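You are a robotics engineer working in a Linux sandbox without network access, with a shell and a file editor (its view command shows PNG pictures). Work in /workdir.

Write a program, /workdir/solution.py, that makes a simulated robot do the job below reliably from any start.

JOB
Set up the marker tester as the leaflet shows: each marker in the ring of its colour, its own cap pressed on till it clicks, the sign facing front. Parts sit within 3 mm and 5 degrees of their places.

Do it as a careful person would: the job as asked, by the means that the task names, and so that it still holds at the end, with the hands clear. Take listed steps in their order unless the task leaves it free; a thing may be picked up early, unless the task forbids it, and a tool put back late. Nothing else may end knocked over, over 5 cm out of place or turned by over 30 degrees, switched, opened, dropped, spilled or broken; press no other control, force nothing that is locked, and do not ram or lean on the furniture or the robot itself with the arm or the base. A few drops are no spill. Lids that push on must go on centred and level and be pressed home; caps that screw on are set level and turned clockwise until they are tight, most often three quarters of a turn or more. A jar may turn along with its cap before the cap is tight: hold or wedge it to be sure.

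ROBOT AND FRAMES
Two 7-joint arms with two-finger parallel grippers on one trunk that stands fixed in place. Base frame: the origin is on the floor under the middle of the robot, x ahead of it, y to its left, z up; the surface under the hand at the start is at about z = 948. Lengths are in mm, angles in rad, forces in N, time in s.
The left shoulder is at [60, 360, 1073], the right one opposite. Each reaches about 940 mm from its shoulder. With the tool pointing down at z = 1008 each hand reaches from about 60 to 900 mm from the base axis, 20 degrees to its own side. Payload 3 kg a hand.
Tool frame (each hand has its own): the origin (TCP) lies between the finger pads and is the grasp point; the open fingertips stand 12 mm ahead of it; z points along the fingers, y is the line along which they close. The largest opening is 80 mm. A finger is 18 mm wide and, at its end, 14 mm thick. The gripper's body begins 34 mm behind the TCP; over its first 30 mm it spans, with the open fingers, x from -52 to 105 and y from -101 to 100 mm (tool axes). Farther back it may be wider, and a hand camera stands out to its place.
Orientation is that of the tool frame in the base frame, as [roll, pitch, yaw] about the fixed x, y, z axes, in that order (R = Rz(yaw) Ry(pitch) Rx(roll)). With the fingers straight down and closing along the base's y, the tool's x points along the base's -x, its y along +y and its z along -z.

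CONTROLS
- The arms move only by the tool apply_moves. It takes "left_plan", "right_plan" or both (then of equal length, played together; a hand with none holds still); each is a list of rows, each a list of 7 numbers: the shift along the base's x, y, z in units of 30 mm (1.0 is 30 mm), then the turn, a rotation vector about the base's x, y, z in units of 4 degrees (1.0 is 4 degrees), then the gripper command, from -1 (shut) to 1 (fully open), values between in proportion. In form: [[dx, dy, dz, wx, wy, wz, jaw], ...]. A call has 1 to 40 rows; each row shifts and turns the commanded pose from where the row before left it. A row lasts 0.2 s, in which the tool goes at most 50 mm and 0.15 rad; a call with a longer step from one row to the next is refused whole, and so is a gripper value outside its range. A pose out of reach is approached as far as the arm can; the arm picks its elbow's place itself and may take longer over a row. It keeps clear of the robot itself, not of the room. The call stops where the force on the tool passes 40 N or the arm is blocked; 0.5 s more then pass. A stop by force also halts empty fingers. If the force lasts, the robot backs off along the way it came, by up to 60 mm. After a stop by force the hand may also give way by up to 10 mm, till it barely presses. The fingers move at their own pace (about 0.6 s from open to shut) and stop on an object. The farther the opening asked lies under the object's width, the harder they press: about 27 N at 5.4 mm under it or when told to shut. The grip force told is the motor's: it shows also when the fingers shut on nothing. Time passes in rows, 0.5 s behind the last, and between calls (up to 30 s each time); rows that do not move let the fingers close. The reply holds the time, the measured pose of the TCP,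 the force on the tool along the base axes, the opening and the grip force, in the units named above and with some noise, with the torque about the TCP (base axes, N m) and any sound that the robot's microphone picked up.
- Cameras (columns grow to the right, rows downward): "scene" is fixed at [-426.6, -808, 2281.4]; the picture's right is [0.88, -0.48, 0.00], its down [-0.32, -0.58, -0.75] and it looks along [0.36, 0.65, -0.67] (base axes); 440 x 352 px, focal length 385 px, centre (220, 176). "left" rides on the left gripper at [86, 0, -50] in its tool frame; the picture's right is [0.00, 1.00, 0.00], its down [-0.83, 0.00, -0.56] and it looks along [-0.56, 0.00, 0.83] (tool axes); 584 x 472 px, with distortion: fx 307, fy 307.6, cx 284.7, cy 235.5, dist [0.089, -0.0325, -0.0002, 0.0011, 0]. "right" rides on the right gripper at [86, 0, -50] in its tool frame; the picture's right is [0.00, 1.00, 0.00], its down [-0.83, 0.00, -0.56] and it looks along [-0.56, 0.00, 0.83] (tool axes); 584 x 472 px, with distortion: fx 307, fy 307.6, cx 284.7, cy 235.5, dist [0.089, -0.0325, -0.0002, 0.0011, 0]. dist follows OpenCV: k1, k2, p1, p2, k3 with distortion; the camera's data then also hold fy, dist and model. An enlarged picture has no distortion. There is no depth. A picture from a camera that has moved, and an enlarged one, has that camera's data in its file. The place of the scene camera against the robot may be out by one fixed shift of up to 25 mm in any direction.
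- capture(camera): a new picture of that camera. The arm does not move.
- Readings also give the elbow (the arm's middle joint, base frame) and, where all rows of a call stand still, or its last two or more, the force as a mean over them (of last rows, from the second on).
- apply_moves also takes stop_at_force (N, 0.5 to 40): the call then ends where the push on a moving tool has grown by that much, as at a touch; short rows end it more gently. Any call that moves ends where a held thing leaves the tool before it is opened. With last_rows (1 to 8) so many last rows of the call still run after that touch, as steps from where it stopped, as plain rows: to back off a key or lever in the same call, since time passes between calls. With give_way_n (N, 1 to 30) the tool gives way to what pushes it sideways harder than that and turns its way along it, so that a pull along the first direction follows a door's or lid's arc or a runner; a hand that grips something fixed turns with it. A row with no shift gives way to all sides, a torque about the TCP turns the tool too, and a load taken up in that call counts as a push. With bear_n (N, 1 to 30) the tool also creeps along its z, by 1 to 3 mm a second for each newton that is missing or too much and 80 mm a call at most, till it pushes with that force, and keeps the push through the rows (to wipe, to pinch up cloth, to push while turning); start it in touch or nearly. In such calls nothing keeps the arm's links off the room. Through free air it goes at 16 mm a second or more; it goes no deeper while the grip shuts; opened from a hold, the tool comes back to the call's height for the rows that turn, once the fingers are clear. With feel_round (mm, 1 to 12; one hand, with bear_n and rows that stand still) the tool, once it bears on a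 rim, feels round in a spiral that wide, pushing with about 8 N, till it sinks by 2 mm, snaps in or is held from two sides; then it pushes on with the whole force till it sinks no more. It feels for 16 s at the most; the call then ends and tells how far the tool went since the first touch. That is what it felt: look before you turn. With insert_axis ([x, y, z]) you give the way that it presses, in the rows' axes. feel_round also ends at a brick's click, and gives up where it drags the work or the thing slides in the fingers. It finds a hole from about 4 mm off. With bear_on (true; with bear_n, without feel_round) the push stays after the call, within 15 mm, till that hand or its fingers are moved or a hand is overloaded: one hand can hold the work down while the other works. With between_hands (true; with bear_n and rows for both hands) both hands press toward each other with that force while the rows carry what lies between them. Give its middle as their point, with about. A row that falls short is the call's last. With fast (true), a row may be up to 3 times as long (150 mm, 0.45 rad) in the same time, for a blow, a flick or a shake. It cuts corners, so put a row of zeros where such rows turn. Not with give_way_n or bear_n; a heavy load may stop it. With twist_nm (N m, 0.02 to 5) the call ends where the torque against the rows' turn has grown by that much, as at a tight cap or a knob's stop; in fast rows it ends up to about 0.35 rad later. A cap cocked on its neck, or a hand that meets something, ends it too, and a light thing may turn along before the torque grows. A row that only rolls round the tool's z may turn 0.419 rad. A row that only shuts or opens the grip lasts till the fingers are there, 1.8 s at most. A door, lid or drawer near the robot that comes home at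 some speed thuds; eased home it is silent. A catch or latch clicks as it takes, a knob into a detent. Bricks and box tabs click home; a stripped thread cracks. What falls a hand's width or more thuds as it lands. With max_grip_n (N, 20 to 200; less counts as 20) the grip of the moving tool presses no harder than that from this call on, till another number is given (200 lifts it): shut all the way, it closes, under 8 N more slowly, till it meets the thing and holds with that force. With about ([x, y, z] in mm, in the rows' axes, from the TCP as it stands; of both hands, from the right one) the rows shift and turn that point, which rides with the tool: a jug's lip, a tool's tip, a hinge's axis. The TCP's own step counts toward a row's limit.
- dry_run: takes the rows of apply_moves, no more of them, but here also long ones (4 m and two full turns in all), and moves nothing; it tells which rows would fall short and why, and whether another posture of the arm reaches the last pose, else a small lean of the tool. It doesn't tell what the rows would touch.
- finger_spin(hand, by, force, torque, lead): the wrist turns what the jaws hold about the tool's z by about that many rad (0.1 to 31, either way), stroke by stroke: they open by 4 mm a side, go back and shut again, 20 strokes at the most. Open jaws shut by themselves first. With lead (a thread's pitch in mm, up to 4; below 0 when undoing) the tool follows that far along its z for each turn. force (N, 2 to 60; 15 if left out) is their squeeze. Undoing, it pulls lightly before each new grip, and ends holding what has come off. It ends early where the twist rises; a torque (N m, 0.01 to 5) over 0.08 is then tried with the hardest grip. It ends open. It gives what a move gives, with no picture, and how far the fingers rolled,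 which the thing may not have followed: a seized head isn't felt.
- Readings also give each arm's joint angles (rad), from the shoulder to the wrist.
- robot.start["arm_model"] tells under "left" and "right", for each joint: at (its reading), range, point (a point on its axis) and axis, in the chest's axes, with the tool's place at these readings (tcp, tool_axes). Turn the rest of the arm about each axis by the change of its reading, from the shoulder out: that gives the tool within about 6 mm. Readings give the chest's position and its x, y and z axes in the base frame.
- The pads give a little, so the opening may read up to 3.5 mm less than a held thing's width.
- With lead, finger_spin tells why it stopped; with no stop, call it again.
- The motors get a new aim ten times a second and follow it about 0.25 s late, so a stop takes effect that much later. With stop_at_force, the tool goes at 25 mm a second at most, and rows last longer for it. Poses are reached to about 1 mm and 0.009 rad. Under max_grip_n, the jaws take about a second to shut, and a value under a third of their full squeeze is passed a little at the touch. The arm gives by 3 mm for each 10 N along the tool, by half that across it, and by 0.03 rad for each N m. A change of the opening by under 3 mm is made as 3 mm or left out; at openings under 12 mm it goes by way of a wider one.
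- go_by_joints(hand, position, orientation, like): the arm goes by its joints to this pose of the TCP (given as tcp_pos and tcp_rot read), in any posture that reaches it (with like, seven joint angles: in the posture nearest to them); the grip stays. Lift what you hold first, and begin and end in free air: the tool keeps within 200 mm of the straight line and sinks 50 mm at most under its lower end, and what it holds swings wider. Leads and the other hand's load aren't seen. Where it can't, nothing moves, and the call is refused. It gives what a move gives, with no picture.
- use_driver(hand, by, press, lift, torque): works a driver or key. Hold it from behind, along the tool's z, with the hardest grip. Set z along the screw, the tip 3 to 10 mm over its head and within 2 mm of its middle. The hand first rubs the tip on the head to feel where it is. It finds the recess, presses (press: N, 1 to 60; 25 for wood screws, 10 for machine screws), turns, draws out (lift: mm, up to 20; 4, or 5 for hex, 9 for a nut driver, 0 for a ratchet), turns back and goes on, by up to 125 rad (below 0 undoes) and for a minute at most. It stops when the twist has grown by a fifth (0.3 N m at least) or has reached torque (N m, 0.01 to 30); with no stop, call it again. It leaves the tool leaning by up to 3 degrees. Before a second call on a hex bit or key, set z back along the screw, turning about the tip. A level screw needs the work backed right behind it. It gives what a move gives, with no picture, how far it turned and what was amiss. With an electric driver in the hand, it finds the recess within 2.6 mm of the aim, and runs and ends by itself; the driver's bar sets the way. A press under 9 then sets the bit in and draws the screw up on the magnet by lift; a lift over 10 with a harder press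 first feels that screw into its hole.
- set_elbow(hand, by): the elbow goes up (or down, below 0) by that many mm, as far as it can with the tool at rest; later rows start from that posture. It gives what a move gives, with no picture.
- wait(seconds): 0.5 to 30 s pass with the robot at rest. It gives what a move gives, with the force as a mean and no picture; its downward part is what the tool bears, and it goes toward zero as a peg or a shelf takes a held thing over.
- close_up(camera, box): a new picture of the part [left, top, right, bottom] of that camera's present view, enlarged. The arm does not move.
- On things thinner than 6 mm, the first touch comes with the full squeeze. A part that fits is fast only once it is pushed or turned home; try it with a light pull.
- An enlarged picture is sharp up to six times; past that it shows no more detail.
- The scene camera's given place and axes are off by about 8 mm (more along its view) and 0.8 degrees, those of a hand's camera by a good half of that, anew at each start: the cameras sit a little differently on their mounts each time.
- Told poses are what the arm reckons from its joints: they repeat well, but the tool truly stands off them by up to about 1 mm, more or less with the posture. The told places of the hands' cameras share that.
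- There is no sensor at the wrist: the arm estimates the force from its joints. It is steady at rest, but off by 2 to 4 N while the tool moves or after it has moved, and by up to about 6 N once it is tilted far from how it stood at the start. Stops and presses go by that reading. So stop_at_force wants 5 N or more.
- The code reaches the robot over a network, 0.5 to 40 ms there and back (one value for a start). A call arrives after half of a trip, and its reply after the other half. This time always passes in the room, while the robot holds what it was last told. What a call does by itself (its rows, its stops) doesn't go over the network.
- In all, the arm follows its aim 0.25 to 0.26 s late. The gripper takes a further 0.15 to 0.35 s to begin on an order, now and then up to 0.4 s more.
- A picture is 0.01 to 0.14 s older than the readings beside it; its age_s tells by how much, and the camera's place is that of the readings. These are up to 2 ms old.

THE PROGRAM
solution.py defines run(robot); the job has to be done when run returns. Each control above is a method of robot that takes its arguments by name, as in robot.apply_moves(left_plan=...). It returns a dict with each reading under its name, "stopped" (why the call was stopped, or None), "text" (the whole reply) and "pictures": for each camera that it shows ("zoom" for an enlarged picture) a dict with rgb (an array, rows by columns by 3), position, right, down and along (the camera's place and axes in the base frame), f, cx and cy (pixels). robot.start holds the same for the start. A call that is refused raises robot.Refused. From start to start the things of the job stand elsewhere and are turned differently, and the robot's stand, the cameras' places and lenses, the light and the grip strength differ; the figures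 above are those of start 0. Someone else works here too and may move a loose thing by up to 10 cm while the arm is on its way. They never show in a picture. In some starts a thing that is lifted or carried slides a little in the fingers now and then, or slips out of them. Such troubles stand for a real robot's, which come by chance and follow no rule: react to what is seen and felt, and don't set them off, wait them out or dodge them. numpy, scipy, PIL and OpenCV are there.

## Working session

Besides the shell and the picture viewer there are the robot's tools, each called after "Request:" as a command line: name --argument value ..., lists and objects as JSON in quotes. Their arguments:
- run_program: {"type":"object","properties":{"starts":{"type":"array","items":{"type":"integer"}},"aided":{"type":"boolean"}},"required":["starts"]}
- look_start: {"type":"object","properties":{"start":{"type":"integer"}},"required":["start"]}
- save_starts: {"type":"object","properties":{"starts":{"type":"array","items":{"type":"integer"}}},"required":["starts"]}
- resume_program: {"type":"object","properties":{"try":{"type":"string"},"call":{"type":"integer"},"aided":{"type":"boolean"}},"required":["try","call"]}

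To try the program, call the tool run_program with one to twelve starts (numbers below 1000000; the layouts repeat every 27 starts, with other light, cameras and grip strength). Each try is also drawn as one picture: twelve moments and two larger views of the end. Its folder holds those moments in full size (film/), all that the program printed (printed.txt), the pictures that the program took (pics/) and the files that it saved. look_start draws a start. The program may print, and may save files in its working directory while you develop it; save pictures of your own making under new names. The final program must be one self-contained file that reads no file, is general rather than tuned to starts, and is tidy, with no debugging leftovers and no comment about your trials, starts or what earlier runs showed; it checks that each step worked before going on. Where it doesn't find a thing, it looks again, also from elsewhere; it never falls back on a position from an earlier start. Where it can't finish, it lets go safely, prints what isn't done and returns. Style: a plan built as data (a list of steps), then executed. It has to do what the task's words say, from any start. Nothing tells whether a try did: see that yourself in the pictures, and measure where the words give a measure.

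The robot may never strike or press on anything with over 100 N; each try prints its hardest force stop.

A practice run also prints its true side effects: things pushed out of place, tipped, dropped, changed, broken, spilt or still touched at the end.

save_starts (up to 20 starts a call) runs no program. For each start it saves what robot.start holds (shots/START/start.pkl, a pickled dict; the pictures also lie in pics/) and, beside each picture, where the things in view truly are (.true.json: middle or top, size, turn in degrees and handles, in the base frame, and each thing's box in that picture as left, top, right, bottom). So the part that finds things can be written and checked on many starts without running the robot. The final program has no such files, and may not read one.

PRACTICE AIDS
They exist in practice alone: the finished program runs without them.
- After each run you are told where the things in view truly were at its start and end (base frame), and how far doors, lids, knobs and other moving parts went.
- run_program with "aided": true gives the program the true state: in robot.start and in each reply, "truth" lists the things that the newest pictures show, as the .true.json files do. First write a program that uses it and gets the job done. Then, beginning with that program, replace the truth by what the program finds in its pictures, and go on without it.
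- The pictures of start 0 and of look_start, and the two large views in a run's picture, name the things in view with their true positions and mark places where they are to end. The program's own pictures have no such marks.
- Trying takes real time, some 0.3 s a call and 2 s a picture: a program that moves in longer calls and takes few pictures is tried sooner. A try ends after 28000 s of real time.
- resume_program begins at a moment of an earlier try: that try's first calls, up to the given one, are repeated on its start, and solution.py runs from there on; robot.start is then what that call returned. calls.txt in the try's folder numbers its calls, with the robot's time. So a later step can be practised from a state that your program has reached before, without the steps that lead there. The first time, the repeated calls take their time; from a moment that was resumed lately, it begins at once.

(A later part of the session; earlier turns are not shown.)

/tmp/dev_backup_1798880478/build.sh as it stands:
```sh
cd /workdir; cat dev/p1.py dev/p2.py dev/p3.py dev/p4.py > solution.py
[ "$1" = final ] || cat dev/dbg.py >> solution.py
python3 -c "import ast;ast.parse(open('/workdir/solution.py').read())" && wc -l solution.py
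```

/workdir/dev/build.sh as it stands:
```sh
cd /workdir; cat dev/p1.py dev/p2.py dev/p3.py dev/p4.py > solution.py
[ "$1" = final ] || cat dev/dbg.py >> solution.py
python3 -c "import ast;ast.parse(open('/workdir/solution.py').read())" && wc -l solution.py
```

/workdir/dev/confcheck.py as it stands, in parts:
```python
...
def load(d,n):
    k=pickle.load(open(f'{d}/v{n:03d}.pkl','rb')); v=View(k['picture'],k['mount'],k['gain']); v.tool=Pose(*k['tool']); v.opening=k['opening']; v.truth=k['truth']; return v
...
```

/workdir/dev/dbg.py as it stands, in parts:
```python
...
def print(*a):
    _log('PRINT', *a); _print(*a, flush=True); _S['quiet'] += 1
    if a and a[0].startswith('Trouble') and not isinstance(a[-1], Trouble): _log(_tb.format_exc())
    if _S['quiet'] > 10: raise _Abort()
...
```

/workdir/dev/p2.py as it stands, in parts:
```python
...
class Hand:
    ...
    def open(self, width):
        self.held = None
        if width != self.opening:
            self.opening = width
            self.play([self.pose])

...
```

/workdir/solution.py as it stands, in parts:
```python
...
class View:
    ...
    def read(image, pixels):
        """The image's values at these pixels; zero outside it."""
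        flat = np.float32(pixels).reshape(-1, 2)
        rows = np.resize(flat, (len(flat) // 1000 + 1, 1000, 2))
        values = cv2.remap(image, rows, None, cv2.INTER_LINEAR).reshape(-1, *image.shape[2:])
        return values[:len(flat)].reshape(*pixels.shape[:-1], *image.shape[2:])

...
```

```bash
cd /workdir && python3 - <<'E'
import pickle,glob
last=None
for f in sorted(glob.glob('runs/030_start140/v*.pkl')):
    d=pickle.load(open(f,'rb'))
    s=[(t['centre'],t['yaw']) for t in d['truth'] if 'wooden' in t['name']]
    if s and s!=last: print(f,s); last=s
E
grep -vE "fit f|      mv|like \[|go_by_joints" runs/030_start140/log.txt | grep -nE "put_in_place|choose_transfer|feel|grip|look ->|sight_held" | cut -c1-220 | sed -n '20,140p'
```

```text
runs/030_start140/v001.pkl [([741.0, 110.0, 986.0], -90.0)]
runs/030_start140/v041.pkl [([738.0, 109.0, 986.0], -90.0)]
28:[   76   86]    look -> v21 right [ 636.8  -90.5 1196. ] az 10 tilt 11 elbow [166.1, -307.0, 1377.1] dz -0 q [0.503, 0.117, -0.054]
35:[   84   96]    look -> v22 left [ 672.5  369.  1210.4] az -50 tilt 11 elbow [169.0, 362.0, 1380.9] dz -0 q [0.164, 0.087, -0.239]
36:[   86   98]    look -> v23 left [ 616.   332.2 1195.9] az -10 tilt 21 elbow [71.2, 369.0, 1399.0] dz 0 q [0.182, -0.225, -0.133]
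37:[   89  101]    look -> v24 left [ 694.8  300.6 1220. ] az 30 tilt -1 elbow [226.1, 339.1, 1352.9] dz 0 q [0.18, 0.284, -0.112]
44:[   89  107] put_in_place blue marker call 87
45:[   89  107]    choose_transfer -> blue marker final=True left cost 5.3 open 30 pick [ 648.   284.6 1043.8] az 20 tilt 35 place [ 752.3  162.8 1071.2] az -20 tilt 35
47:[  104  119]    feel -> touched=False off [ 0.4  0.1 -0.7] F [-1.4, 1.1, -0.6]
48:[  105  121]    grip -> opening 17.6 at [ 647.9  284.2 1043. ] off [ 0.4  0.1 -0.7] q [0.194, 0.003, -0.072, 2.306, -0.775, 0.375, 1.138] call 97
49:[  111  130] sight_held_rod pad at 81.3
50:[  111  132]    sight_held_rod -> goal off [-0.1 -0.1  0. ] held blue marker at [ 754.2  162.3 1120.2] tilt 0.5 head -55 err [0.2 0.3 0.2] (tilt 0 yaw -40.0) pad at 82.0
51:[  117  140]    feel -> touched=False off [0.3 0.5 1.9] F [0.3, 0.7, 2.1]
53:[  120  145]    put_in_place -> DONE blue marker at [ 753.9  162.2 1050.2] tilt 0.0 head 0 err [-0.1  0.2 -0.8] (tilt 0 yaw -40.0)
54:[  120  145] put_in_place black marker call 109
55:[  120  145]    choose_transfer -> black marker final=True left cost 4.9 open 30 pick [ 647.9  345.  1039.5] az 0 tilt 40 place [ 752.    57.9 1067. ] az 10 tilt 40
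57:[  129  154]    feel -> touched=False off [-0.2 -0.3  0.7] F [-0.8, 1.3, -0.4]
58:[  130  154]    feel -> touched=False off [ 0.2  0.2 -0.9] F [-1.0, 2.2, -0.8]
59:[  131  156]    grip -> opening 17.6 at [ 647.9  345.2 1038.8] off [ 0.3  0.3 -0.7] q [-0.016, 0.002, 0.017, 2.461, -0.157, -0.019, 0.166] call 118
60:[  140  167] sight_held_rod pad at 77.1
61:[  140  169]    sight_held_rod -> goal off [-0.1 -0.1 -0.2] held black marker at [ 753.7   57.8 1120.4] tilt 0.8 head -53 err [-0.3 -0.2  0.4] (tilt 1 yaw 10.0) pad at 77.7
62:[  146  177]    feel -> touched=False off [-0.5  0.   2.3] F [-0.2, 2.5, 3.7]
64:[  149  182]    put_in_place -> DONE black marker at [ 753.9   58.2 1050.2] tilt 0.0 head 0 err [-0.1  1.2 -0.8] (tilt 0 yaw 10.0)
65:[  149  182] put_in_place purple marker call 131
66:[  149  182]    choose_transfer -> purple marker final=True left cost 8.4 open 30 pick [ 717.7  345.5 1043.5] az -10 tilt 45 place [ 751.8  110.2 1070.8] az 0 tilt 45
70:[  161  191]    feel -> touched=False off [ 0.3  0.1 -0.2] F [-2.2, 1.3, -0.2]
71:[  162  193]    grip -> opening 17.3 at [ 718.1  345.8 1043.2] off [ 0.4  0.2 -0.2] q [-0.339, 0.204, 0.459, 2.199, 0.707, -0.038, -0.817] call 141
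73:[  173  209] sight_held_rod pad at 81.8
74:[  173  210]    sight_held_rod -> goal off [-0.1 -0.3  0. ] held purple marker at [ 753.5  109.  1107.2] tilt 0.5 head 59 err [ 0.5 -0.  -0.8] (tilt 1 yaw 10.0) pad at 83.0
75:[  178  219]    feel -> touched=False off [0.2 0.2 1.6] F [-1.1, 1.5, 2.2]
77:[  181  223]    put_in_place -> DONE purple marker at [ 753.9  110.2 1050.2] tilt 0.0 head 0 err [ 0.9  0.2 -0.8] (tilt 0 yaw 10.0)
78:[  181  223] put_in_place purple cap call 155
79:[  181  224]    choose_transfer -> purple cap final=True left cost 7.2 open 32 pick [ 649.  -103.7  998.1] az -50 tilt 25 place [ 752.7  110.6 1117.8] az -20 tilt 25
83:[  196  236]    feel -> touched=False off [ 0.2 -0.4  0.2] F [-1.7, 0.3, 1.2]
84:[  197  239]    grip -> opening 18.5 at [ 649.1 -104.2  997.9] off [ 0.2 -0.4  0.2] q [0.4, 0.525, 0.295, 1.696, -0.096, 0.511, -0.171] call 166
85:[  203  249] sight_held_rod pad at 36.6
86:[  203  251]    sight_held_rod -> goal off [-0.2 -0.4  0.1] held purple cap at [ 753.6  110.2 1146.9] tilt 0.4 head 91 err [-0.4  0.2 -0.1] (tilt 1 yaw 27.0) pad at 36.9
87:[  208  263]    feel -> touched=False off [-0.1 -0.3  2.9] F [-1.2, 0.7, 3.6]
90:[  215  277]    put_in_place -> DONE purple cap at [ 753.9  110.2 1101.9] tilt 0.0 head 0 err [ -0.1   0.2 -45.1] (tilt 1 yaw 27.0)
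91:[  215  277] put_in_place black cap call 179
92:[  215  277]    choose_transfer -> black cap final=True left cost 8.1 open 32 pick [ 719.3 -103.6  997.8] az -60 tilt 25 place [ 753.1   59.2 1117.8] az -50 tilt 25
94:[  225  289]    feel -> touched=False off [ 0.4 -0.5  0.2] F [-0.5, -0.2, 1.4]
95:[  226  291]    grip -> opening 19.0 at [ 719.6 -103.9  997.8] off [ 0.4 -0.5  0.2] q [0.33, 0.735, 0.349, 1.353, -0.038, 0.691, -0.478] call 187
96:[  232  300] sight_held_rod pad at 36.6
97:[  232  301]    sight_held_rod -> goal off [-0.  -0.4  0.2] held black cap at [ 753.5   58.6 1146.7] tilt 0.1 head 146 err [-0.5  0.6 -0.3] (tilt 0 yaw 10.0) pad at 36.7
98:[  236  307]    feel -> touched=False off [ 0.2 -0.4  2.7] F [-0.6, -0.2, 3.8]
101:[  242  320]    put_in_place -> DONE black cap at [ 753.9   58.2 1101.9] tilt 0.0 head 0 err [ -0.1   0.2 -45.1] (tilt 0 yaw 10.0)
102:[  242  320] put_in_place blue cap call 198
103:[  253  328]    look -> v38 right [ 788.   -88.8 1170.3] az 70 tilt 24 elbow [299.2, -276.9, 1280.0] dz 1 q [0.396, 0.634, -0.194]
107:[  253  330]    choose_transfer -> red cap final=False right cost 33.9 open 49 pick [ 801.8 -115.3  978. ] az -91 tilt 14 place [606.4 140.3 978. ] az -11 tilt 10
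110:[  281  352]    feel -> touched=False off [0.6 0.1 0. ] F [0.9, 0.1, 0.1]
111:[  282  356]    grip -> opening 18.4 at [ 804.9 -118.1  978.8] off [ 0.8 -1.1  0.8] q [0.553, 0.946, -0.349, 0.911, 0.028, 1.306, 1.878] call 221
113:[  297  378]    feel -> touched=True off [ 0.5 -0.1  2.9] F [0.8, 0.5, 1.0]
114:[  299  383]    choose_transfer -> blue cap final=False right cost 46.5 open 60 pick [807.1 -48.5 979. ] az 132 tilt -25 place [623.7  35.8 979. ] az 162 tilt -20
116:[  317  400]    feel -> touched=False off [-0.1 -0.  -0.5] F [1.9, 0.3, -0.1]
117:[  318  402]    grip -> opening 18.1 at [808.3 -47.7 980.6] off [1.3 0.9 1.6] q [0.447, 0.881, 0.04, 1.031, -0.48, 1.082, -1.656] call 240
118:[  330  422]    feel -> touched=False off [ 0.5 -0.2  3.1] F [0.3, 0.3, 5.2]
119:[  333  427]    choose_transfer -> blue cap final=True left cost 8.7 open 28 pick [598.8  43.6 979.5] az 164 tilt -40 place [ 746.   164.5 1115.1] az -16 tilt 50
123:[  359  452]    feel -> touched=False off [ 0.2 -0.4 -0.1] F [-1.0, 0.0, 0.7]
124:[  360  453]    grip -> opening 18.5 at [591.2  44.3 979.2] off [ 0.1 -0.5 -0.2] q [0.497, 0.209, -0.072, 2.213, -1.342, 0.086, -1.677] call 264
128:[  374  473] sight_held_rod pad at 34.2
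129:[  374  474]    sight_held_rod -> goal off [-1.4 -1.2 -0.1] held blue cap at [ 756.2  160.7 1147.3] tilt 0.7 head 177 err [ 0.2 -0.3 -0.7] (tilt 1 yaw 228.0) pad at 33.8
130:[  378  480]    feel -> touched=False off [-0.1 -1.1  2.6] F [-0.7, 1.6, 5.1]
133:[  384  492]    put_in_place -> DONE blue cap at [ 753.9  162.2 1101.9] tilt 0.0 head 0 err [ -2.1   1.2 -46.1] (tilt 1 yaw 228.0)
134:[  384  492] put_in_place orange marker call 282
135:[  384  492]    choose_transfer -> orange marker final=True left cost 3.9 open 30 pick [ 717.7  285.5 1039.8] az -10 tilt 40 place [ 706.   110.5 1047. ] az -10 tilt 40
137:[  393  501]    feel -> touched=False off [ 0.1  0.2 -0.6] F [-0.6, 1.7, 0.2]
138:[  394  503]    grip -> opening 17.8 at [ 717.1  284.  1039.1] off [-0.3 -0.7 -0.6] q [0.169, 0.188, -0.026, 2.199, 0.265, 0.061, -0.286] call 290
139:[  401  512] sight_held_rod pad at 77.4
140:[  401  513]    sight_held_rod -> goal off [-2.7 -0.4 -0.1] held orange marker at [ 708.1  110.3 1099.9] tilt 0.5 head -3 err [ 0.1  0.3 -0.1] (tilt 0 yaw -1.0) pad at 78.2
141:[  406  522]    feel -> touched=False off [ 0.2 -0.   2.2] F [0.0, 1.8, 3.6]
143:[  409  528]    put_in_place -> DONE orange marker at [ 707.9  110.2 1030.2] tilt 0.0 head 0 err [2.9 1.2 0.2] (tilt 0 yaw -1.0)
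144:[  409  528] put_in_place red marker call 302
145:[  409  528]    choose_transfer -> red marker final=True left cost 7.4 open 30 pick [ 787.2  285.1 1039.4] az 0 tilt 50 place [ 705.8  163.  1046.6] az -20 tilt 50
149:[  420  537]    feel -> touched=False off [ 0.2  0.4 -0.2] F [-1.9, 1.7, 0.0]
150:[  421  539]    grip -> opening 17.3 at [ 787.3  284.  1039. ] off [ 0.2  0.2 -0.1] q [0.419, 0.412, -0.353, 2.009, -0.11, -0.122, 0.269] call 312
153:[  430  549] sight_held_rod pad at 77.8
154:[  430  550]    sight_held_rod -> goal off [-2.2 -0.7 -0.1] held red marker at [ 707.3  161.7 1088.6] tilt 0.5 head -153 err [ 0.3 -0.3 -0.4] (tilt 0 yaw -20.0) pad at 78.7
157:[  436  559]    feel -> touched=False off [ 0.1 -0.1  1.9] F [-0.8, 1.3, 5.4]
160:[  439  564]    put_in_place -> DONE red marker at [ 707.9  162.2 1030.2] tilt 0.0 head 0 err [1.9 1.2 0.2] (tilt 0 yaw -20.0)
161:[  439  564] put_in_place green marker call 328
162:[  439  565]    choose_transfer -> green marker final=True left cost 6.8 open 30 pick [ 787.8  345.  1039.8] az 0 tilt 40 place [ 706.1   57.5 1047. ] az 20 tilt 40
164:[  449  573]    feel -> touched=False off [-0.1 -0.4  0.1] F [-1.0, 1.8, -0.4]
165:[  450  574]    grip -> opening 17.8 at [ 787.9  344.  1040. ] off [ 0.  -0.1  0.2] q [0.197, 0.365, -0.173, 1.953, 0.143, 0.126, -0.077] call 336
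166:[  460  588] sight_held_rod pad at 78.1
167:[  460  589]    sight_held_rod -> goal off [-2.8 -0.7 -0.4] held green marker at [ 707.6   57.8 1098.8] tilt 0.5 head 47 err [ 0.6 -0.2 -0.2] (tilt 1 yaw 20.0) pad at 79.4
168:[  466  597]    feel -> touched=False off [-0.9 -0.   2. ] F [2.0, 0.8, 1.9]
170:[  469  601]    put_in_place -> DONE green marker at [ 707.9   58.2 1030.2] tilt 0.0 head 0 err [ 2.9  1.2 -0.8] (tilt 0 yaw 20.0)
171:[  469  601] put_in_place red cap call 349
173:[  477  607]    look -> v52 left [ 424.2  172.5 1170.3] az -10 tilt 31 elbow [-45.8, 482.9, 1356.1] dz 3 q [0.757, -0.768, -0.206]
177:[  477  663]    choose_transfer -> red cap final=False left cost 15.3 open 28 pick [608.7 145.1 975.2] az -11 tilt -0 place [610.9  40.2 975.2] az 159 tilt -0
179:[  514  687]    feel -> touched=False off [-0.2  0.1  0.2] F [0.2, -0.4, -0.3]
180:[  515  688]    grip -> opening 18.2 at [612.4 144.6 975.6] off [-0.1  0.2  0.4] q [0.817, 0.265, -0.466, 2.014, 0.152, 0.894, 0.07] call 362
181:[  536  717]    feel -> touched=False off [0.1 0.6 1.5] F [-3.0, 0.0, 4.5]
182:[  538  721]    choose_transfer -> red cap final=True left cost 8.0 open 28 pick [598.5  45.6 977.2] az 159 tilt -45 place [ 700.4  165.1 1095.1] az -21 tilt 45
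187:[  549  730]    feel -> touched=False off [-0.3  1.   0.3] F [0.0, 0.9, 0.2]
188:[  550  731]    grip -> opening 18.4 at [598.3  46.4 977.3] off [-0.3  1.   0.2] q [1.328, 0.377, -0.944, 2.325, -0.723, -0.278, -2.192] call 384
192:[  564  752] sight_held_rod pad at 34.9
193:[  564  753]    sight_held_rod -> goal off [-1.3 -1.2 -0.1] held red cap at [ 708.3  161.6 1125.1] tilt 0.2 head 5 err [ 0.3 -0.4 -0.9] (tilt 0 yaw 172.0) pad at 35.6
194:[  570  762]    feel -> touched=False off [-0.3  0.   2.6] F [-0.2, 1.1, 6.2]
197:[  576  772]    put_in_place -> DONE red cap at [ 707.9  162.2 1081.9] tilt 0.0 head 0 err [ -0.1   0.2 -44.1] (tilt 0 yaw 172.0)
198:[  576  772] put_in_place orange cap call 404
199:[  576  772]    choose_transfer -> orange cap final=True right cost 8.2 open 32 pick [648.4 -45.7 997.7] az 30 tilt 35 place [ 706.4  109.3 1097.6] az 30 tilt 35
201:[  591  784]    feel -> touched=False off [0.2 0.6 0.4] F [2.1, 1.7, -0.6]
202:[  592  785]    grip -> opening 18.8 at [647.6 -43.7 998. ] off [0.3 0.6 0.3] q [0.204, 0.283, 0.265, 2.157, -0.246, 0.099, 0.154] call 416
203:[  599  796] sight_held_rod pad at 36.8
204:[  599  797]    sight_held_rod -> goal off [-1.2  0.  -0.3] held orange cap at [ 705.   108.9 1126.8] tilt 0.3 head 60 err [ 0.  -0.1 -0.2] (tilt 1 yaw -18.0) pad at 37.3
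205:[  603  805]    feel -> touched=False off [0.6 0.2 3.5] F [1.7, 1.6, 3.2]
208:[  610  816]    put_in_place -> DONE orange cap at [ 707.9  110.2 1081.9] tilt 0.0 head 0 err [  2.9   1.2 -45.1] (tilt 1 yaw -18.0)
209:[  610  816] put_in_place green cap call 427
210:[  610  816]    choose_transfer -> green cap final=True right cost 9.4 open 32 pick [717.9 -45.1 997.5] az 10 tilt 40 place [ 706.4   57.  1097.4] az 40 tilt 40
212:[  620  825]    feel -> touched=False off [ 0.7 -0.3 -0.4] F [2.5, 0.7, -0.3]
213:[  621  826]    grip -> opening 18.6 at [714.8 -46.1 997. ] off [ 0.7 -0.3 -0.4] q [0.485, 0.428, -0.089, 1.904, -0.752, 0.175, 0.948] call 435
214:[  628  835] sight_held_rod pad at 36.0
215:[  628  836]    sight_held_rod -> goal off [-1.3  1.  -0.1] held green cap at [ 707.6   57.6 1127.5] tilt 0.3 head -27 err [ 0.6  0.6 -0.5] (tilt 0 yaw 29.0) pad at 36.2
216:[  634  844]    feel -> touched=False off [0.4 0.3 3.1] F [1.7, 1.1, 4.1]
219:[  640  854]    put_in_place -> DONE green cap at [ 707.9   58.2 1081.9] tilt 0.0 head 0 err [  0.9   1.2 -46.1] (tilt 0 yaw 29.0)
221:[  646  859]    look -> v60 right [ 648.8 -131.2 1191. ] az -20 tilt 31 elbow [135.0, -323.9, 1389.1] dz -0 q [0.255, 0.003, 0.199]
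222:[  649  862]    look -> v61 right [ 712.8  -97.9 1168.9] az -60 tilt 31 elbow [253.9, -260.0, 1315.9] dz 1 q [0.415, 0.476, 0.157]
225:[  649  862] put_in_place sign call 456
226:[  649  862]    choose_transfer -> sign final=True right cost 10.9 open 24 pick [ 684.9 -169.9 1122.1] az -1 tilt 65 place [ 789.9   45.2 1157.2] az 90 tilt 65
227:[  663  873]    feel -> touched=False off [ 0.5 -0.9 -0. ] F [2.8, 1.1, -1.7]
228:[  664  875]    grip -> opening 3.0 at [ 685.5 -170.6 1122.5] off [ 0.6 -0.7  0.4] q [-0.237, 0.066, 0.496, 2.073, -1.974, 0.281, 2.082] call 465
```

```bash
cd /workdir && mkdir -p dev/bak030 && cp dev/p[1-4].py dev/bak030/ && sh dev/build.sh final && cp solution.py dev/final030.py && python3 - <<'E'
import ast,re,collections
src=open('solution.py').read()
print('longest line',max(len(l) for l in src.splitlines()), 'trailing ws',sum(l!=l.rstrip() for l in src.splitlines()))
t=ast.parse(src)
words=collections.Counter(re.findall(r'[A-Za-z_]\w*',src))
defs=set()
for n in ast.walk(t):
    if isinstance(n,(ast.FunctionDef,ast.ClassDef)): defs.add(n.name)
    if isinstance(n,ast.Name) and isinstance(n.ctx,ast.Store): defs.add(n.id)
    if isinstance(n,ast.Attribute) and isinstance(n.ctx,ast.Store): defs.add(n.attr)
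    if isinstance(n,ast.arg): defs.add(n.arg)
    if isinstance(n,(ast.Import,ast.ImportFrom)): defs|={a.asname or a.name for a in n.names}
print('used once:',sorted(d for d in defs if words[d]<2))
print([ (i+1,l.strip()) for i,l in enumerate(src.splitlines()) if re.search(r'truth|open\(["\']|pickle|debug|TODO|start \d|trial|print\(',l)])
E
python3 -m pyflakes solution.py 2>&1 | head
```

```text
1701 solution.py
longest line 125 trailing ws 0
used once: ['__call__', '__matmul__', '__str__']
[(526, 'def shows_print(views, pose):'), (1298, 'sign.pose = pose if shows_print(views, pose) else pose @ Pose(R=about("z", 180))'), (1624, 'print("Trouble while making safe:", trouble)'), (1633, 'print("Trouble:", trouble)'), (1701, 'print("Not done: " + ", ".join(left) if left else "The marker tester is set up.")')]
python3.13: No module named pyflakes
```

Request:
run_program --starts '[162,163,164,165,166,167,168,169,170,171,172,173]'

```text
start 162: the program ran to its end; ended at 816 s after 589 calls; force stops 0; side effects: none; picture: runs/031_start162/film.png
truly, at the start (base frame, mm): tester marker middle [790.0, 235.0, 1022.0], turned -90.0 degrees; tester marker middle [720.0, 235.0, 1022.0], turned -90.0 degrees; tester marker middle [790.0, 295.0, 1022.0], turned -90.0 degrees; tester marker middle [650.0, 235.0, 1022.0], turned -90.0 degrees; tester marker middle [720.0, 295.0, 1022.0], turned -90.0 degrees; tester marker middle [650.0, 295.0, 1022.0], turned -90.0 degrees; marker sign middle [755.0, -222.0, 1046.0], turned 180.0 degrees; marker cap middle [773.0, -155.0, 969.0], turned 0.0 degrees; marker cap middle [638.0, -114.0, 969.0], turned -88.0 degrees; marker cap middle [720.0, -95.0, 982.0], turned -90.0 degrees; marker cap middle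 [790.0, -95.0, 982.0], turned -90.0 degrees; marker cap middle [650.0, -155.0, 982.0], turned -90.0 degrees; marker cap middle [720.0, -155.0, 982.0], turned -90.0 degrees; wooden marker stand middle [741.0, 60.0, 986.0], turned -90.0 degrees; marker kit board middle [725.0, 60.0, 965.0], turned -90.0 degrees; marker tester leaflet middle [988.0, 120.0, 1171.0], turned -90.0 degrees
truly, at the end (base frame, mm): tester marker middle [708.0, 111.0, 1030.0], turned -120.0 degrees; tester marker middle [708.0, 60.0, 1030.0], turned -100.0 degrees; tester marker middle [708.0, 8.0, 1030.0], turned -61.0 degrees; tester marker middle [754.0, 112.0, 1050.0], turned -132.0 degrees; tester marker middle [754.0, 59.0, 1050.0], turned -79.0 degrees; tester marker middle [754.0, 8.0, 1050.0], turned -70.0 degrees; marker sign middle [788.0, 61.0, 1081.0], turned -90.0 degrees; marker cap middle [708.0, 111.0, 1082.0], turned 172.0 degrees; marker cap middle [708.0, 60.0, 1082.0], turned -57.0 degrees; marker cap middle [708.0, 8.0, 1082.0], turned -61.0 degrees; marker cap middle [754.0, 112.0, 1102.0], turned -110.0 degrees; marker cap middle [754.0, 59.0, 1102.0], turned -70.0 degrees; marker cap middle [754.0, 8.0, 1102.0], turned -90.0 degrees
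truly, parts that move: kitchen scale tare button slides from 0 (shut) to 2 (open) mm: -0 at the start, -0 to -0 on the way, -0 at the end
Trouble: the orange cap slipped out of the fingers
The marker tester is set up.

start 163: the program ran to its end; ended at 938 s after 649 calls; force stops 0; side effects: none; picture: runs/031_start163/film.png
truly, at the start (base frame, mm): tester marker middle [790.0, 335.0, 1022.0], turned -90.0 degrees; tester marker middle [720.0, 335.0, 1022.0], turned -90.0 degrees; tester marker middle [790.0, 395.0, 1022.0], turned -90.0 degrees; tester marker middle [650.0, 335.0, 1022.0], turned -90.0 degrees; tester marker middle [720.0, 395.0, 1022.0], turned -90.0 degrees; tester marker middle [650.0, 395.0, 1022.0], turned -90.0 degrees; marker sign middle [755.0, -121.0, 1046.0], turned -180.0 degrees; marker cap middle [779.0, -70.0, 968.0], turned 28.0 degrees; marker cap middle [634.0, 13.0, 968.0], turned -37.0 degrees; marker cap middle [720.0, 5.0, 982.0], turned -90.0 degrees; marker cap middle [777.0, -12.0, 969.0], turned -114.0 degrees; marker cap middle [650.0, -55.0, 982.0], turned -90.0 degrees; marker cap middle [701.0, -44.0, 969.0], turned 131.0 degrees; wooden marker stand middle [741.0, 160.0, 986.0], turned -90.0 degrees; marker kit board middle [725.0, 160.0, 965.0], turned -90.0 degrees; marker tester leaflet middle [988.0, 220.0, 1171.0], turned -90.0 degrees
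truly, at the end (base frame, mm): tester marker middle [709.0, 212.0, 1030.0], turned -109.0 degrees; tester marker middle [709.0, 160.0, 1030.0], turned -100.0 degrees; tester marker middle [709.0, 108.0, 1030.0], turned -69.0 degrees; tester marker middle [755.0, 212.0, 1050.0], turned -100.0 degrees; tester marker middle [755.0, 160.0, 1050.0], turned -79.0 degrees; tester marker middle [755.0, 108.0, 1050.0], turned -80.0 degrees; marker sign middle [789.0, 159.0, 1081.0], turned -90.0 degrees; marker cap middle [709.0, 212.0, 1082.0], turned 118.0 degrees; marker cap middle [709.0, 160.0, 1082.0], turned 40.0 degrees; marker cap middle [709.0, 108.0, 1082.0], turned -59.0 degrees; marker cap middle [755.0, 212.0, 1102.0], turned 180.0 degrees; marker cap middle [755.0, 160.0, 1102.0], turned -70.0 degrees; marker cap middle [755.0, 108.0, 1102.0], turned 86.0 degrees
truly, parts that move: kitchen scale tare button slides from 0 (shut) to 2 (open) mm: -0 at the start, -0 to -0 on the way, -0 at the end
Trouble: the black cap is no longer where it was
Trouble: the orange cap is no longer where it was
Trouble: the red cap slipped out of the fingers
The marker tester is set up.

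start 164: the program ran to its end; ended at 655 s after 474 calls; force stops 0; side effects: none; picture: runs/031_start164/film.png
truly, at the start (base frame, mm): tester marker middle [790.0, 185.0, 1022.0], turned -90.0 degrees; tester marker middle [720.0, 185.0, 1022.0], turned -90.0 degrees; tester marker middle [790.0, 245.0, 1022.0], turned -90.0 degrees; tester marker middle [650.0, 185.0, 1022.0], turned -90.0 degrees; tester marker middle [720.0, 245.0, 1022.0], turned -90.0 degrees; tester marker middle [650.0, 245.0, 1022.0], turned -90.0 degrees; marker sign middle [755.0, -272.0, 1046.0], turned 180.0 degrees; marker cap middle [790.0, -205.0, 982.0], turned -90.0 degrees; marker cap middle [650.0, -145.0, 982.0], turned -90.0 degrees; marker cap middle [720.0, -145.0, 982.0], turned -90.0 degrees; marker cap middle [793.0, -125.0, 969.0], turned 51.0 degrees; marker cap middle [650.0, -205.0, 982.0], turned -90.0 degrees; marker cap middle [720.0, -205.0, 982.0], turned -90.0 degrees; wooden marker stand middle [741.0, 10.0, 986.0], turned -90.0 degrees; marker kit board middle [725.0, 10.0, 965.0], turned -90.0 degrees
truly, at the end (base frame, mm): tester marker middle [708.0, 62.0, 1030.0], turned -129.0 degrees; tester marker middle [708.0, 9.0, 1030.0], turned -100.0 degrees; tester marker middle [708.0, -42.0, 1030.0], turned -60.0 degrees; tester marker middle [754.0, 62.0, 1050.0], turned -100.0 degrees; tester marker middle [754.0, 10.0, 1050.0], turned -71.0 degrees; tester marker middle [754.0, -42.0, 1050.0], turned -100.0 degrees; marker sign middle [791.0, 10.0, 1081.0], turned -90.0 degrees; marker cap middle [708.0, 62.0, 1082.0], turned -60.0 degrees; marker cap middle [708.0, 9.0, 1082.0], turned -100.0 degrees; marker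 cap middle [708.0, -42.0, 1082.0], turned -60.0 degrees; marker cap middle [754.0, 62.0, 1102.0], turned 143.0 degrees; marker cap middle [754.0, 10.0, 1102.0], turned -71.0 degrees; marker cap middle [754.0, -42.0, 1102.0], turned 10.0 degrees; kitchen scale middle [705.0, 535.0, 957.0], turned -90.0 degrees
truly, parts that move: kitchen scale tare button slides from 0 (shut) to 2 (open) mm: -0 at the start, -0 to -0 on the way, -0 at the end
The marker tester is set up.

start 165: the program ran to its end; ended at 619 s after 466 calls; force stops 0; side effects: none; picture: runs/031_start165/film.png
truly, at the start (base frame, mm): tester marker middle [790.0, 285.0, 1022.0], turned -90.0 degrees; tester marker middle [720.0, 285.0, 1022.0], turned -90.0 degrees; tester marker middle [790.0, 345.0, 1022.0], turned -90.0 degrees; tester marker middle [650.0, 285.0, 1022.0], turned -90.0 degrees; tester marker middle [720.0, 345.0, 1022.0], turned -90.0 degrees; tester marker middle [650.0, 345.0, 1022.0], turned -90.0 degrees; marker sign middle [755.0, -171.0, 1046.0], turned 180.0 degrees; marker cap middle [790.0, -105.0, 982.0], turned -90.0 degrees; marker cap middle [650.0, -45.0, 982.0], turned -90.0 degrees; marker cap middle [720.0, -45.0, 982.0], turned -90.0 degrees; marker cap middle [790.0, -45.0, 982.0], turned -90.0 degrees; marker cap middle [650.0, -105.0, 982.0], turned -90.0 degrees; marker cap middle [720.0, -105.0, 982.0], turned -90.0 degrees
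truly, at the end (base frame, mm): tester marker middle [708.0, 162.0, 1030.0], turned -110.0 degrees; tester marker middle [708.0, 110.0, 1030.0], turned -91.0 degrees; tester marker middle [708.0, 57.0, 1030.0], turned -71.0 degrees; tester marker middle [754.0, 162.0, 1050.0], turned -130.0 degrees; tester marker middle [754.0, 110.0, 1050.0], turned -80.0 degrees; tester marker middle [754.0, 58.0, 1050.0], turned -81.0 degrees; marker sign middle [788.0, 109.0, 1081.0], turned -90.0 degrees; marker cap middle [708.0, 162.0, 1082.0], turned -81.0 degrees; marker cap middle [708.0, 110.0, 1082.0], turned -91.0 degrees; marker cap middle [708.0, 57.0, 1082.0], turned -60.0 degrees; marker cap middle [754.0, 162.0, 1102.0], turned -100.0 degrees; marker cap middle [754.0, 110.0, 1102.0], turned -62.0 degrees; marker cap middle [754.0, 58.0, 1102.0], turned -80.0 degrees
truly, parts that move: kitchen scale tare button slides from 0 (shut) to 2 (open) mm: -0 at the start, -0 to -0 on the way, -0 at the end
The marker tester is set up.

start 166: the program ran to its end; ended at 702 s after 498 calls; force stops 0; side effects: none; picture: runs/031_start166/film.png
truly, at the start (base frame, mm): tester marker middle [790.0, 185.0, 1022.0], turned -90.0 degrees; tester marker middle [720.0, 185.0, 1022.0], turned -90.0 degrees; tester marker middle [790.0, 245.0, 1022.0], turned -90.0 degrees; tester marker middle [650.0, 185.0, 1022.0], turned -90.0 degrees; tester marker middle [720.0, 245.0, 1022.0], turned -90.0 degrees; tester marker middle [650.0, 245.0, 1022.0], turned -90.0 degrees; marker sign middle [755.0, -272.0, 1046.0], turned 180.0 degrees; marker cap middle [774.0, -195.0, 969.0], turned -47.0 degrees; marker cap middle [650.0, -145.0, 982.0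], turned -90.0 degrees; marker cap middle [720.0, -145.0, 982.0], turned -90.0 degrees; marker cap middle [790.0, -145.0, 982.0], turned -90.0 degrees; marker cap middle [667.0, -191.0, 969.0], turned -3.0 degrees; marker cap middle [720.0, -205.0, 982.0], turned -90.0 degrees; kitchen scale tare button middle [619.0, 480.0, 967.0], slid to -0.0 (shut 0.0, open 2.0); old sale label middle [800.0, 400.0, 949.0], turned -90.0 degrees; marker kit board middle [725.0, 10.0, 965.0], turned -90.0 degrees
truly, at the end (base frame, mm): tester marker middle [708.0, 62.0, 1030.0], turned -99.0 degrees; tester marker middle [709.0, 10.0, 1030.0], turned -90.0 degrees; tester marker middle [709.0, -42.0, 1030.0], turned -51.0 degrees; tester marker middle [755.0, 62.0, 1050.0], turned -131.0 degrees; tester marker middle [755.0, 10.0, 1050.0], turned -70.0 degrees; tester marker middle [755.0, -42.0, 1050.0], turned -70.0 degrees; marker sign middle [792.0, 10.0, 1081.0], turned -90.0 degrees; marker cap middle [708.0, 62.0, 1082.0], turned 159.0 degrees; marker cap middle [709.0, 10.0, 1082.0], turned -101.0 degrees; marker cap middle [709.0, -42.0, 1082.0], turned -61.0 degrees; marker cap middle [755.0, 62.0, 1102.0], turned -71.0 degrees; marker cap middle [755.0, 10.0, 1102.0], turned -148.0 degrees; marker cap middle [755.0, -42.0, 1102.0], turned 10.0 degrees; kitchen scale middle [705.0, 535.0, 957.0], turned -90.0 degrees
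truly, parts that move: kitchen scale tare button slides from 0 (shut) to 2 (open) mm: -0 at the start, -0 to -0 on the way, -0 at the end
The marker tester is set up.

start 167: the program ran to its end; ended at 730 s after 511 calls; force stops 0; side effects: none; picture: runs/031_start167/film.png
truly, at the start (base frame, mm): tester marker middle [790.0, 285.0, 1022.0], turned -90.0 degrees; tester marker middle [720.0, 285.0, 1022.0], turned -90.0 degrees; tester marker middle [790.0, 345.0, 1022.0], turned -90.0 degrees; tester marker middle [650.0, 285.0, 1022.0], turned -90.0 degrees; tester marker middle [720.0, 345.0, 1022.0], turned -90.0 degrees; tester marker middle [650.0, 345.0, 1022.0], turned -90.0 degrees; marker sign middle [755.0, -172.0, 1046.0], turned 180.0 degrees; marker cap middle [800.0, -120.0, 969.0], turned -39.0 degrees; marker cap middle [650.0, -45.0, 982.0], turned -90.0 degrees; marker cap middle [720.0, -45.0, 982.0], turned -90.0 degrees; marker cap middle [807.0, -35.0, 969.0], turned -6.0 degrees; marker cap middle [650.0, -105.0, 982.0], turned -90.0 degrees; marker cap middle [720.0, -105.0, 982.0], turned -90.0 degrees; kitchen scale tare button middle [619.0, 580.0, 967.0], slid to -0.0 (shut 0.0, open 2.0); marker kit board middle [725.0, 110.0, 965.0], turned -90.0 degrees; wooden marker stand middle [741.0, 110.0, 986.0], turned -90.0 degrees
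truly, at the end (base frame, mm): tester marker middle [707.0, 162.0, 1030.0], turned -111.0 degrees; tester marker middle [707.0, 110.0, 1030.0], turned -90.0 degrees; tester marker middle [707.0, 59.0, 1030.0], turned -70.0 degrees; tester marker middle [753.0, 162.0, 1050.0], turned -141.0 degrees; tester marker middle [753.0, 110.0, 1050.0], turned -80.0 degrees; tester marker middle [752.0, 58.0, 1050.0], turned -80.0 degrees; marker sign middle [788.0, 110.0, 1081.0], turned -90.0 degrees; marker cap middle [707.0, 162.0, 1082.0], turned 144.0 degrees; marker cap middle [707.0, 110.0, 1082.0], turned -90.0 degrees; marker cap middle [707.0, 59.0, 1082.0], turned -61.0 degrees; marker cap middle [753.0, 162.0, 1102.0], turned 147.0 degrees; marker cap middle [753.0, 110.0, 1102.0], turned -51.0 degrees; marker cap middle [752.0, 58.0, 1102.0], turned -79.0 degrees
truly, parts that move: kitchen scale tare button slides from 0 (shut) to 2 (open) mm: -0 at the start, -0 to -0 on the way, -0 at the end
The marker tester is set up.

start 168: the program ran to its end; ended at 739 s after 538 calls; force stops 0; side effects: none; picture: runs/031_start168/film.png
truly, at the start (base frame, mm): tester marker middle [790.0, 235.0, 1022.0], turned -90.0 degrees; tester marker middle [720.0, 235.0, 1022.0], turned -90.0 degrees; tester marker middle [790.0, 295.0, 1022.0], turned -90.0 degrees; tester marker middle [650.0, 235.0, 1022.0], turned -90.0 degrees; tester marker middle [720.0, 295.0, 1022.0], turned -90.0 degrees; tester marker middle [650.0, 295.0, 1022.0], turned -90.0 degrees; marker sign middle [755.0, -222.0, 1046.0], turned 180.0 degrees; marker cap middle [790.0, -155.0, 982.0], turned -90.0 degrees; marker cap middle [667.0, -86.0, 968.0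], turned 21.0 degrees; marker cap middle [712.0, -78.0, 968.0], turned -37.0 degrees; marker cap middle [790.0, -95.0, 982.0], turned -90.0 degrees; marker cap middle [664.0, -146.0, 968.0], turned -162.0 degrees; marker cap middle [720.0, -155.0, 982.0], turned -90.0 degrees; marker kit board middle [725.0, 60.0, 965.0], turned -90.0 degrees; wooden marker stand middle [741.0, 60.0, 986.0], turned -90.0 degrees; kitchen scale tare button middle [619.0, 530.0, 967.0], slid to -0.0 (shut 0.0, open 2.0)
truly, at the end (base frame, mm): tester marker middle [708.0, 112.0, 1030.0], turned -130.0 degrees; tester marker middle [709.0, 60.0, 1030.0], turned -100.0 degrees; tester marker middle [708.0, 8.0, 1030.0], turned -60.0 degrees; tester marker middle [754.0, 112.0, 1050.0], turned -130.0 degrees; tester marker middle [755.0, 60.0, 1050.0], turned -79.0 degrees; tester marker middle [754.0, 8.0, 1050.0], turned -71.0 degrees; marker sign middle [792.0, 59.0, 1081.0], turned -90.0 degrees; marker cap middle [708.0, 112.0, 1082.0], turned -80.0 degrees; marker cap middle [709.0, 60.0, 1082.0], turned -144.0 degrees; marker cap middle [708.0, 8.0, 1082.0], turned -131.0 degrees; marker cap middle [754.0, 112.0, 1102.0], turned -101.0 degrees; marker cap middle [755.0, 60.0, 1102.0], turned -177.0 degrees; marker cap middle [754.0, 8.0, 1102.0], turned -1.0 degrees
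truly, parts that move: kitchen scale tare button slides from 0 (shut) to 2 (open) mm: -0 at the start, -0 to -0 on the way, -0 at the end
The marker tester is set up.

start 169: the program ran to its end; ended at 868 s after 635 calls; force stops 0; side effects: none; picture: runs/031_start169/film.png
truly, at the start (base frame, mm): tester marker middle [790.0, 185.0, 1022.0], turned -90.0 degrees; tester marker middle [720.0, 185.0, 1022.0], turned -90.0 degrees; tester marker middle [790.0, 245.0, 1022.0], turned -90.0 degrees; tester marker middle [650.0, 185.0, 1022.0], turned -90.0 degrees; tester marker middle [720.0, 245.0, 1022.0], turned -90.0 degrees; tester marker middle [650.0, 245.0, 1022.0], turned -90.0 degrees; marker sign middle [755.0, -272.0, 1046.0], turned 180.0 degrees; marker cap middle [790.0, -205.0, 982.0], turned -90.0 degrees; marker cap middle [650.0, -145.0, 982.0], turned -90.0 degrees; marker cap middle [702.0, -143.0, 969.0], turned 19.0 degrees; marker cap middle [793.0, -168.0, 968.0], turned 49.0 degrees; marker cap middle [642.0, -185.0, 969.0], turned 125.0 degrees; marker cap middle [720.0, -205.0, 982.0], turned -90.0 degrees; marker kit board middle [725.0, 10.0, 965.0], turned -90.0 degrees; wooden marker stand middle [741.0, 10.0, 986.0], turned -90.0 degrees
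truly, at the end (base frame, mm): tester marker middle [708.0, 62.0, 1030.0], turned -130.0 degrees; tester marker middle [708.0, 9.0, 1030.0], turned -101.0 degrees; tester marker middle [708.0, -42.0, 1030.0], turned -59.0 degrees; tester marker middle [754.0, 62.0, 1050.0], turned -130.0 degrees; tester marker middle [754.0, 9.0, 1050.0], turned -70.0 degrees; tester marker middle [754.0, -42.0, 1050.0], turned -70.0 degrees; marker sign middle [788.0, 10.0, 1081.0], turned -90.0 degrees; marker cap middle [708.0, 62.0, 1082.0], turned -60.0 degrees; marker cap middle [708.0, 9.0, 1082.0], turned -101.0 degrees; marker cap middle [708.0, -42.0, 1082.0], turned -116.0 degrees; marker cap middle [754.0, 62.0, 1102.0], turned 164.0 degrees; marker cap middle [754.0, 9.0, 1102.0], turned 33.0 degrees; marker cap middle [754.0, -42.0, 1102.0], turned 10.0 degrees; kitchen scale middle [705.0, 535.0, 957.0], turned -90.0 degrees
truly, parts that move: kitchen scale tare button slides from 0 (shut) to 2 (open) mm: -0 at the start, -0 to -0 on the way, -0 at the end; price checker power key slides from 0 (shut) to 2 (open) mm: -0 at the start, -0 to -0 on the way, -0 at the end
Trouble: the purple cap is no longer where it was
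Trouble: the sign does not stand upright in its slot
The marker tester is set up.

start 170: the program ran to its end; ended at 772 s after 576 calls; force stops 0; side effects: none; picture: runs/031_start170/film.png
truly, at the start (base frame, mm): tester marker middle [790.0, 235.0, 1022.0], turned -90.0 degrees; tester marker middle [720.0, 235.0, 1022.0], turned -90.0 degrees; tester marker middle [790.0, 295.0, 1022.0], turned -90.0 degrees; tester marker middle [650.0, 235.0, 1022.0], turned -90.0 degrees; tester marker middle [720.0, 295.0, 1022.0], turned -90.0 degrees; tester marker middle [650.0, 295.0, 1022.0], turned -90.0 degrees; marker sign middle [755.0, -222.0, 1046.0], turned 180.0 degrees; marker cap middle [807.0, -151.0, 969.0], turned 0.0 degrees; marker cap middle [650.0, -95.0, 982.0], turned -90.0 degrees; marker cap middle [720.0, -95.0, 982.0], turned -90.0 degrees; marker cap middle [790.0, -95.0, 982.0], turned -90.0 degrees; marker cap middle [633.0, -137.0, 969.0], turned -65.0 degrees; marker cap middle [720.0, -155.0, 982.0], turned -90.0 degrees; marker kit board middle [725.0, 60.0, 965.0], turned -90.0 degrees; wooden marker stand middle [741.0, 60.0, 986.0], turned -90.0 degrees
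truly, at the end (base frame, mm): tester marker middle [708.0, 112.0, 1030.0], turned -119.0 degrees; tester marker middle [708.0, 60.0, 1030.0], turned -100.0 degrees; tester marker middle [708.0, 8.0, 1030.0], turned -61.0 degrees; tester marker middle [754.0, 112.0, 1050.0], turned -110.0 degrees; tester marker middle [754.0, 60.0, 1050.0], turned -71.0 degrees; tester marker middle [754.0, 8.0, 1050.0], turned -106.0 degrees; marker sign middle [788.0, 60.0, 1081.0], turned -90.0 degrees; marker cap middle [708.0, 112.0, 1082.0], turned 82.0 degrees; marker cap middle [708.0, 60.0, 1082.0], turned -102.0 degrees; marker cap middle [708.0, 8.0, 1082.0], turned -61.0 degrees; marker cap middle [754.0, 112.0, 1102.0], turned -20.0 degrees; marker cap middle [754.0, 60.0, 1102.0], turned -59.0 degrees; marker cap middle [754.0, 8.0, 1102.0], turned -80.0 degrees
truly, parts that move: kitchen scale tare button slides from 0 (shut) to 2 (open) mm: -0 at the start, -0 to -0 on the way, -0 at the end
Trouble: the purple cap slipped out of the fingers
Trouble: the red cap is no longer where it was
The marker tester is set up.

start 171: the program ran to its end; ended at 769 s after 544 calls; force stops 0; side effects: none; picture: runs/031_start171/film.png
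truly, at the start (base frame, mm): tester marker middle [790.0, 235.0, 1022.0], turned -90.0 degrees; tester marker middle [720.0, 235.0, 1022.0], turned -90.0 degrees; tester marker middle [790.0, 295.0, 1022.0], turned -90.0 degrees; tester marker middle [650.0, 235.0, 1022.0], turned -90.0 degrees; tester marker middle [720.0, 295.0, 1022.0], turned -90.0 degrees; tester marker middle [650.0, 295.0, 1022.0], turned -90.0 degrees; marker sign middle [755.0, -222.0, 1046.0], turned 180.0 degrees; marker cap middle [790.0, -155.0, 982.0], turned -90.0 degrees; marker cap middle [650.0, -95.0, 982.0], turned -90.0 degrees; marker cap middle [720.0, -95.0, 982.0], turned -90.0 degrees; marker cap middle [774.0, -99.0, 969.0], turned 9.0 degrees; marker cap middle [639.0, -137.0, 969.0], turned -53.0 degrees; marker cap middle [733.0, -136.0, 969.0], turned -126.0 degrees; marker kit board middle [725.0, 60.0, 965.0], turned -90.0 degrees; wooden marker stand middle [741.0, 60.0, 986.0], turned -90.0 degrees
truly, at the end (base frame, mm): tester marker middle [707.0, 111.0, 1030.0], turned -120.0 degrees; tester marker middle [707.0, 59.0, 1030.0], turned -101.0 degrees; tester marker middle [707.0, 7.0, 1030.0], turned -60.0 degrees; tester marker middle [753.0, 111.0, 1050.0], turned -129.0 degrees; tester marker middle [753.0, 58.0, 1050.0], turned -80.0 degrees; tester marker middle [752.0, 7.0, 1050.0], turned -70.0 degrees; marker sign middle [787.0, 59.0, 1081.0], turned -91.0 degrees; marker cap middle [707.0, 111.0, 1082.0], turned -60.0 degrees; marker cap middle [707.0, 59.0, 1082.0], turned -100.0 degrees; marker cap middle [707.0, 7.0, 1082.0], turned -61.0 degrees; marker cap middle [753.0, 111.0, 1102.0], turned 176.0 degrees; marker cap middle [753.0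, 58.0, 1102.0], turned 151.0 degrees; marker cap middle [752.0, 7.0, 1102.0], turned -172.0 degrees
truly, parts that move: kitchen scale tare button slides from 0 (shut) to 2 (open) mm: -0 at the start, -0 to -0 on the way, -0 at the end
Trouble: the fingers shut to 31.0 mm on the blue cap
The marker tester is set up.

start 172: the program ran to its end; ended at 865 s after 602 calls; force stops 0; side effects: none; picture: runs/031_start172/film.png
truly, at the start (base frame, mm): tester marker middle [790.0, 235.0, 1022.0], turned -90.0 degrees; tester marker middle [720.0, 235.0, 1022.0], turned -90.0 degrees; tester marker middle [790.0, 295.0, 1022.0], turned -90.0 degrees; tester marker middle [650.0, 235.0, 1022.0], turned -90.0 degrees; tester marker middle [720.0, 295.0, 1022.0], turned -90.0 degrees; tester marker middle [650.0, 295.0, 1022.0], turned -90.0 degrees; marker sign middle [755.0, -222.0, 1046.0], turned 180.0 degrees; marker cap middle [790.0, -155.0, 982.0], turned -90.0 degrees; marker cap middle [642.0, -112.0, 969.0], turned 38.0 degrees; marker cap middle [720.0, -95.0, 982.0], turned -90.0 degrees; marker cap middle [787.0, -115.0, 969.0], turned -64.0 degrees; marker cap middle [650.0, -155.0, 982.0], turned -90.0 degrees; marker cap middle [720.0, -155.0, 982.0], turned -90.0 degrees; kitchen scale tare button middle [619.0, 530.0, 967.0], slid to -0.0 (shut 0.0, open 2.0); old sale label middle [800.0, 450.0, 949.0], turned -90.0 degrees; marker kit board middle [725.0, 60.0, 965.0], turned -90.0 degrees
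truly, at the end (base frame, mm): tester marker middle [708.0, 112.0, 1030.0], turned -121.0 degrees; tester marker middle [708.0, 60.0, 1030.0], turned -99.0 degrees; tester marker middle [708.0, 8.0, 1030.0], turned -60.0 degrees; tester marker middle [754.0, 112.0, 1050.0], turned -129.0 degrees; tester marker middle [754.0, 60.0, 1050.0], turned -80.0 degrees; tester marker middle [754.0, 8.0, 1050.0], turned -69.0 degrees; marker sign middle [791.0, 59.0, 1081.0], turned -90.0 degrees; marker cap middle [708.0, 112.0, 1082.0], turned -30.0 degrees; marker cap middle [708.0, 60.0, 1082.0], turned 67.0 degrees; marker cap middle [708.0, 8.0, 1082.0], turned -70.0 degrees; marker cap middle [754.0, 112.0, 1102.0], turned 139.0 degrees; marker cap middle [754.0, 60.0, 1102.0], turned -60.0 degrees; marker cap middle [754.0, 8.0, 1102.0], turned -91.0 degrees
truly, parts that move: kitchen scale tare button slides from 0 (shut) to 2 (open) mm: -0 at the start, -0 to -0 on the way, -0 at the end
Trouble: the blue cap is no longer where it was
Trouble: the orange cap is no longer where it was
Trouble: the orange cap is no longer where it was
The marker tester is set up.

start 173: the program ran to its end; ended at 721 s after 524 calls; force stops 0; side effects: none; picture: runs/031_start173/film.png
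truly, at the start (base frame, mm): tester marker middle [790.0, 335.0, 1022.0], turned -90.0 degrees; tester marker middle [720.0, 335.0, 1022.0], turned -90.0 degrees; tester marker middle [790.0, 395.0, 1022.0], turned -90.0 degrees; tester marker middle [650.0, 335.0, 1022.0], turned -90.0 degrees; tester marker middle [720.0, 395.0, 1022.0], turned -90.0 degrees; tester marker middle [650.0, 395.0, 1022.0], turned -90.0 degrees; marker sign middle [755.0, -121.0, 1046.0], turned 180.0 degrees; marker cap middle [790.0, -55.0, 982.0], turned -90.0 degrees; marker cap middle [664.0, 18.0, 969.0], turned 35.0 degrees; marker cap middle [720.0, 5.0, 982.0], turned -90.0 degrees; marker cap middle [790.0, 5.0, 982.0], turned -90.0 degrees; marker cap middle [650.0, -55.0, 982.0], turned -90.0 degrees; marker cap middle [708.0, -42.0, 969.0], turned -57.0 degrees; wooden marker stand middle [741.0, 160.0, 986.0], turned -90.0 degrees; marker kit board middle [725.0, 160.0, 965.0], turned -90.0 degrees
truly, at the end (base frame, mm): tester marker middle [709.0, 211.0, 1030.0], turned -110.0 degrees; tester marker middle [709.0, 159.0, 1030.0], turned -100.0 degrees; tester marker middle [709.0, 107.0, 1030.0], turned -49.0 degrees; tester marker middle [755.0, 211.0, 1050.0], turned -120.0 degrees; tester marker middle [755.0, 159.0, 1050.0], turned -80.0 degrees; tester marker middle [755.0, 107.0, 1050.0], turned -90.0 degrees; marker sign middle [792.0, 159.0, 1081.0], turned -90.0 degrees; marker cap middle [709.0, 211.0, 1082.0], turned -81.0 degrees; marker cap middle [709.0, 159.0, 1082.0], turned -152.0 degrees; marker cap middle [709.0, 107.0, 1082.0], turned -60.0 degrees; marker cap middle [755.0, 211.0, 1102.0], turned -99.0 degrees; marker cap middle [755.0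, 159.0, 1102.0], turned -69.0 degrees; marker cap middle [755.0, 107.0, 1102.0], turned 178.0 degrees
truly, parts that move: kitchen scale tare button slides from 0 (shut) to 2 (open) mm: -0 at the start, -0 to -0 on the way, -0 at the end
The marker tester is set up.
```

```bash
cd /workdir && python3 - <<'E'
import glob,cv2,numpy as np
rs=sorted(glob.glob('runs/031_*'))
for k in range(2):
    tiles=[]
    for r in rs[6*k:6*k+6]:
        f=sorted(glob.glob(r+'/pics/*.png'))[-1]
        im=cv2.imread(f); im=cv2.resize(im,(584,472))
        im=np.clip(im*(150/np.percentile(im,85)),0,255).astype(np.uint8)
        cv2.putText(im,r[-8:],(6,22),0,.7,(0,255,255),2); tiles.append(im)
    cv2.imwrite(f'/tmp/end031_{k}.png',np.vstack([np.hstack(tiles[:3]),np.hstack(tiles[3:])]))
E
ls runs/031_start162 runs/031_start162/film; cmp solution.py dev/final030.py && echo same
```

```text
runs/031_start162:
calls.txt
film
film.png
pics
printed.txt
solution.py

runs/031_start162/film:
00_0s.png
01_40s.png
02_69s.png
03_106s.png
04_149s.png
05_208s.png
06_258s.png
07_354s.png
08_493s.png
09_656s.png
10_730s.png
11_816s.png
same
```

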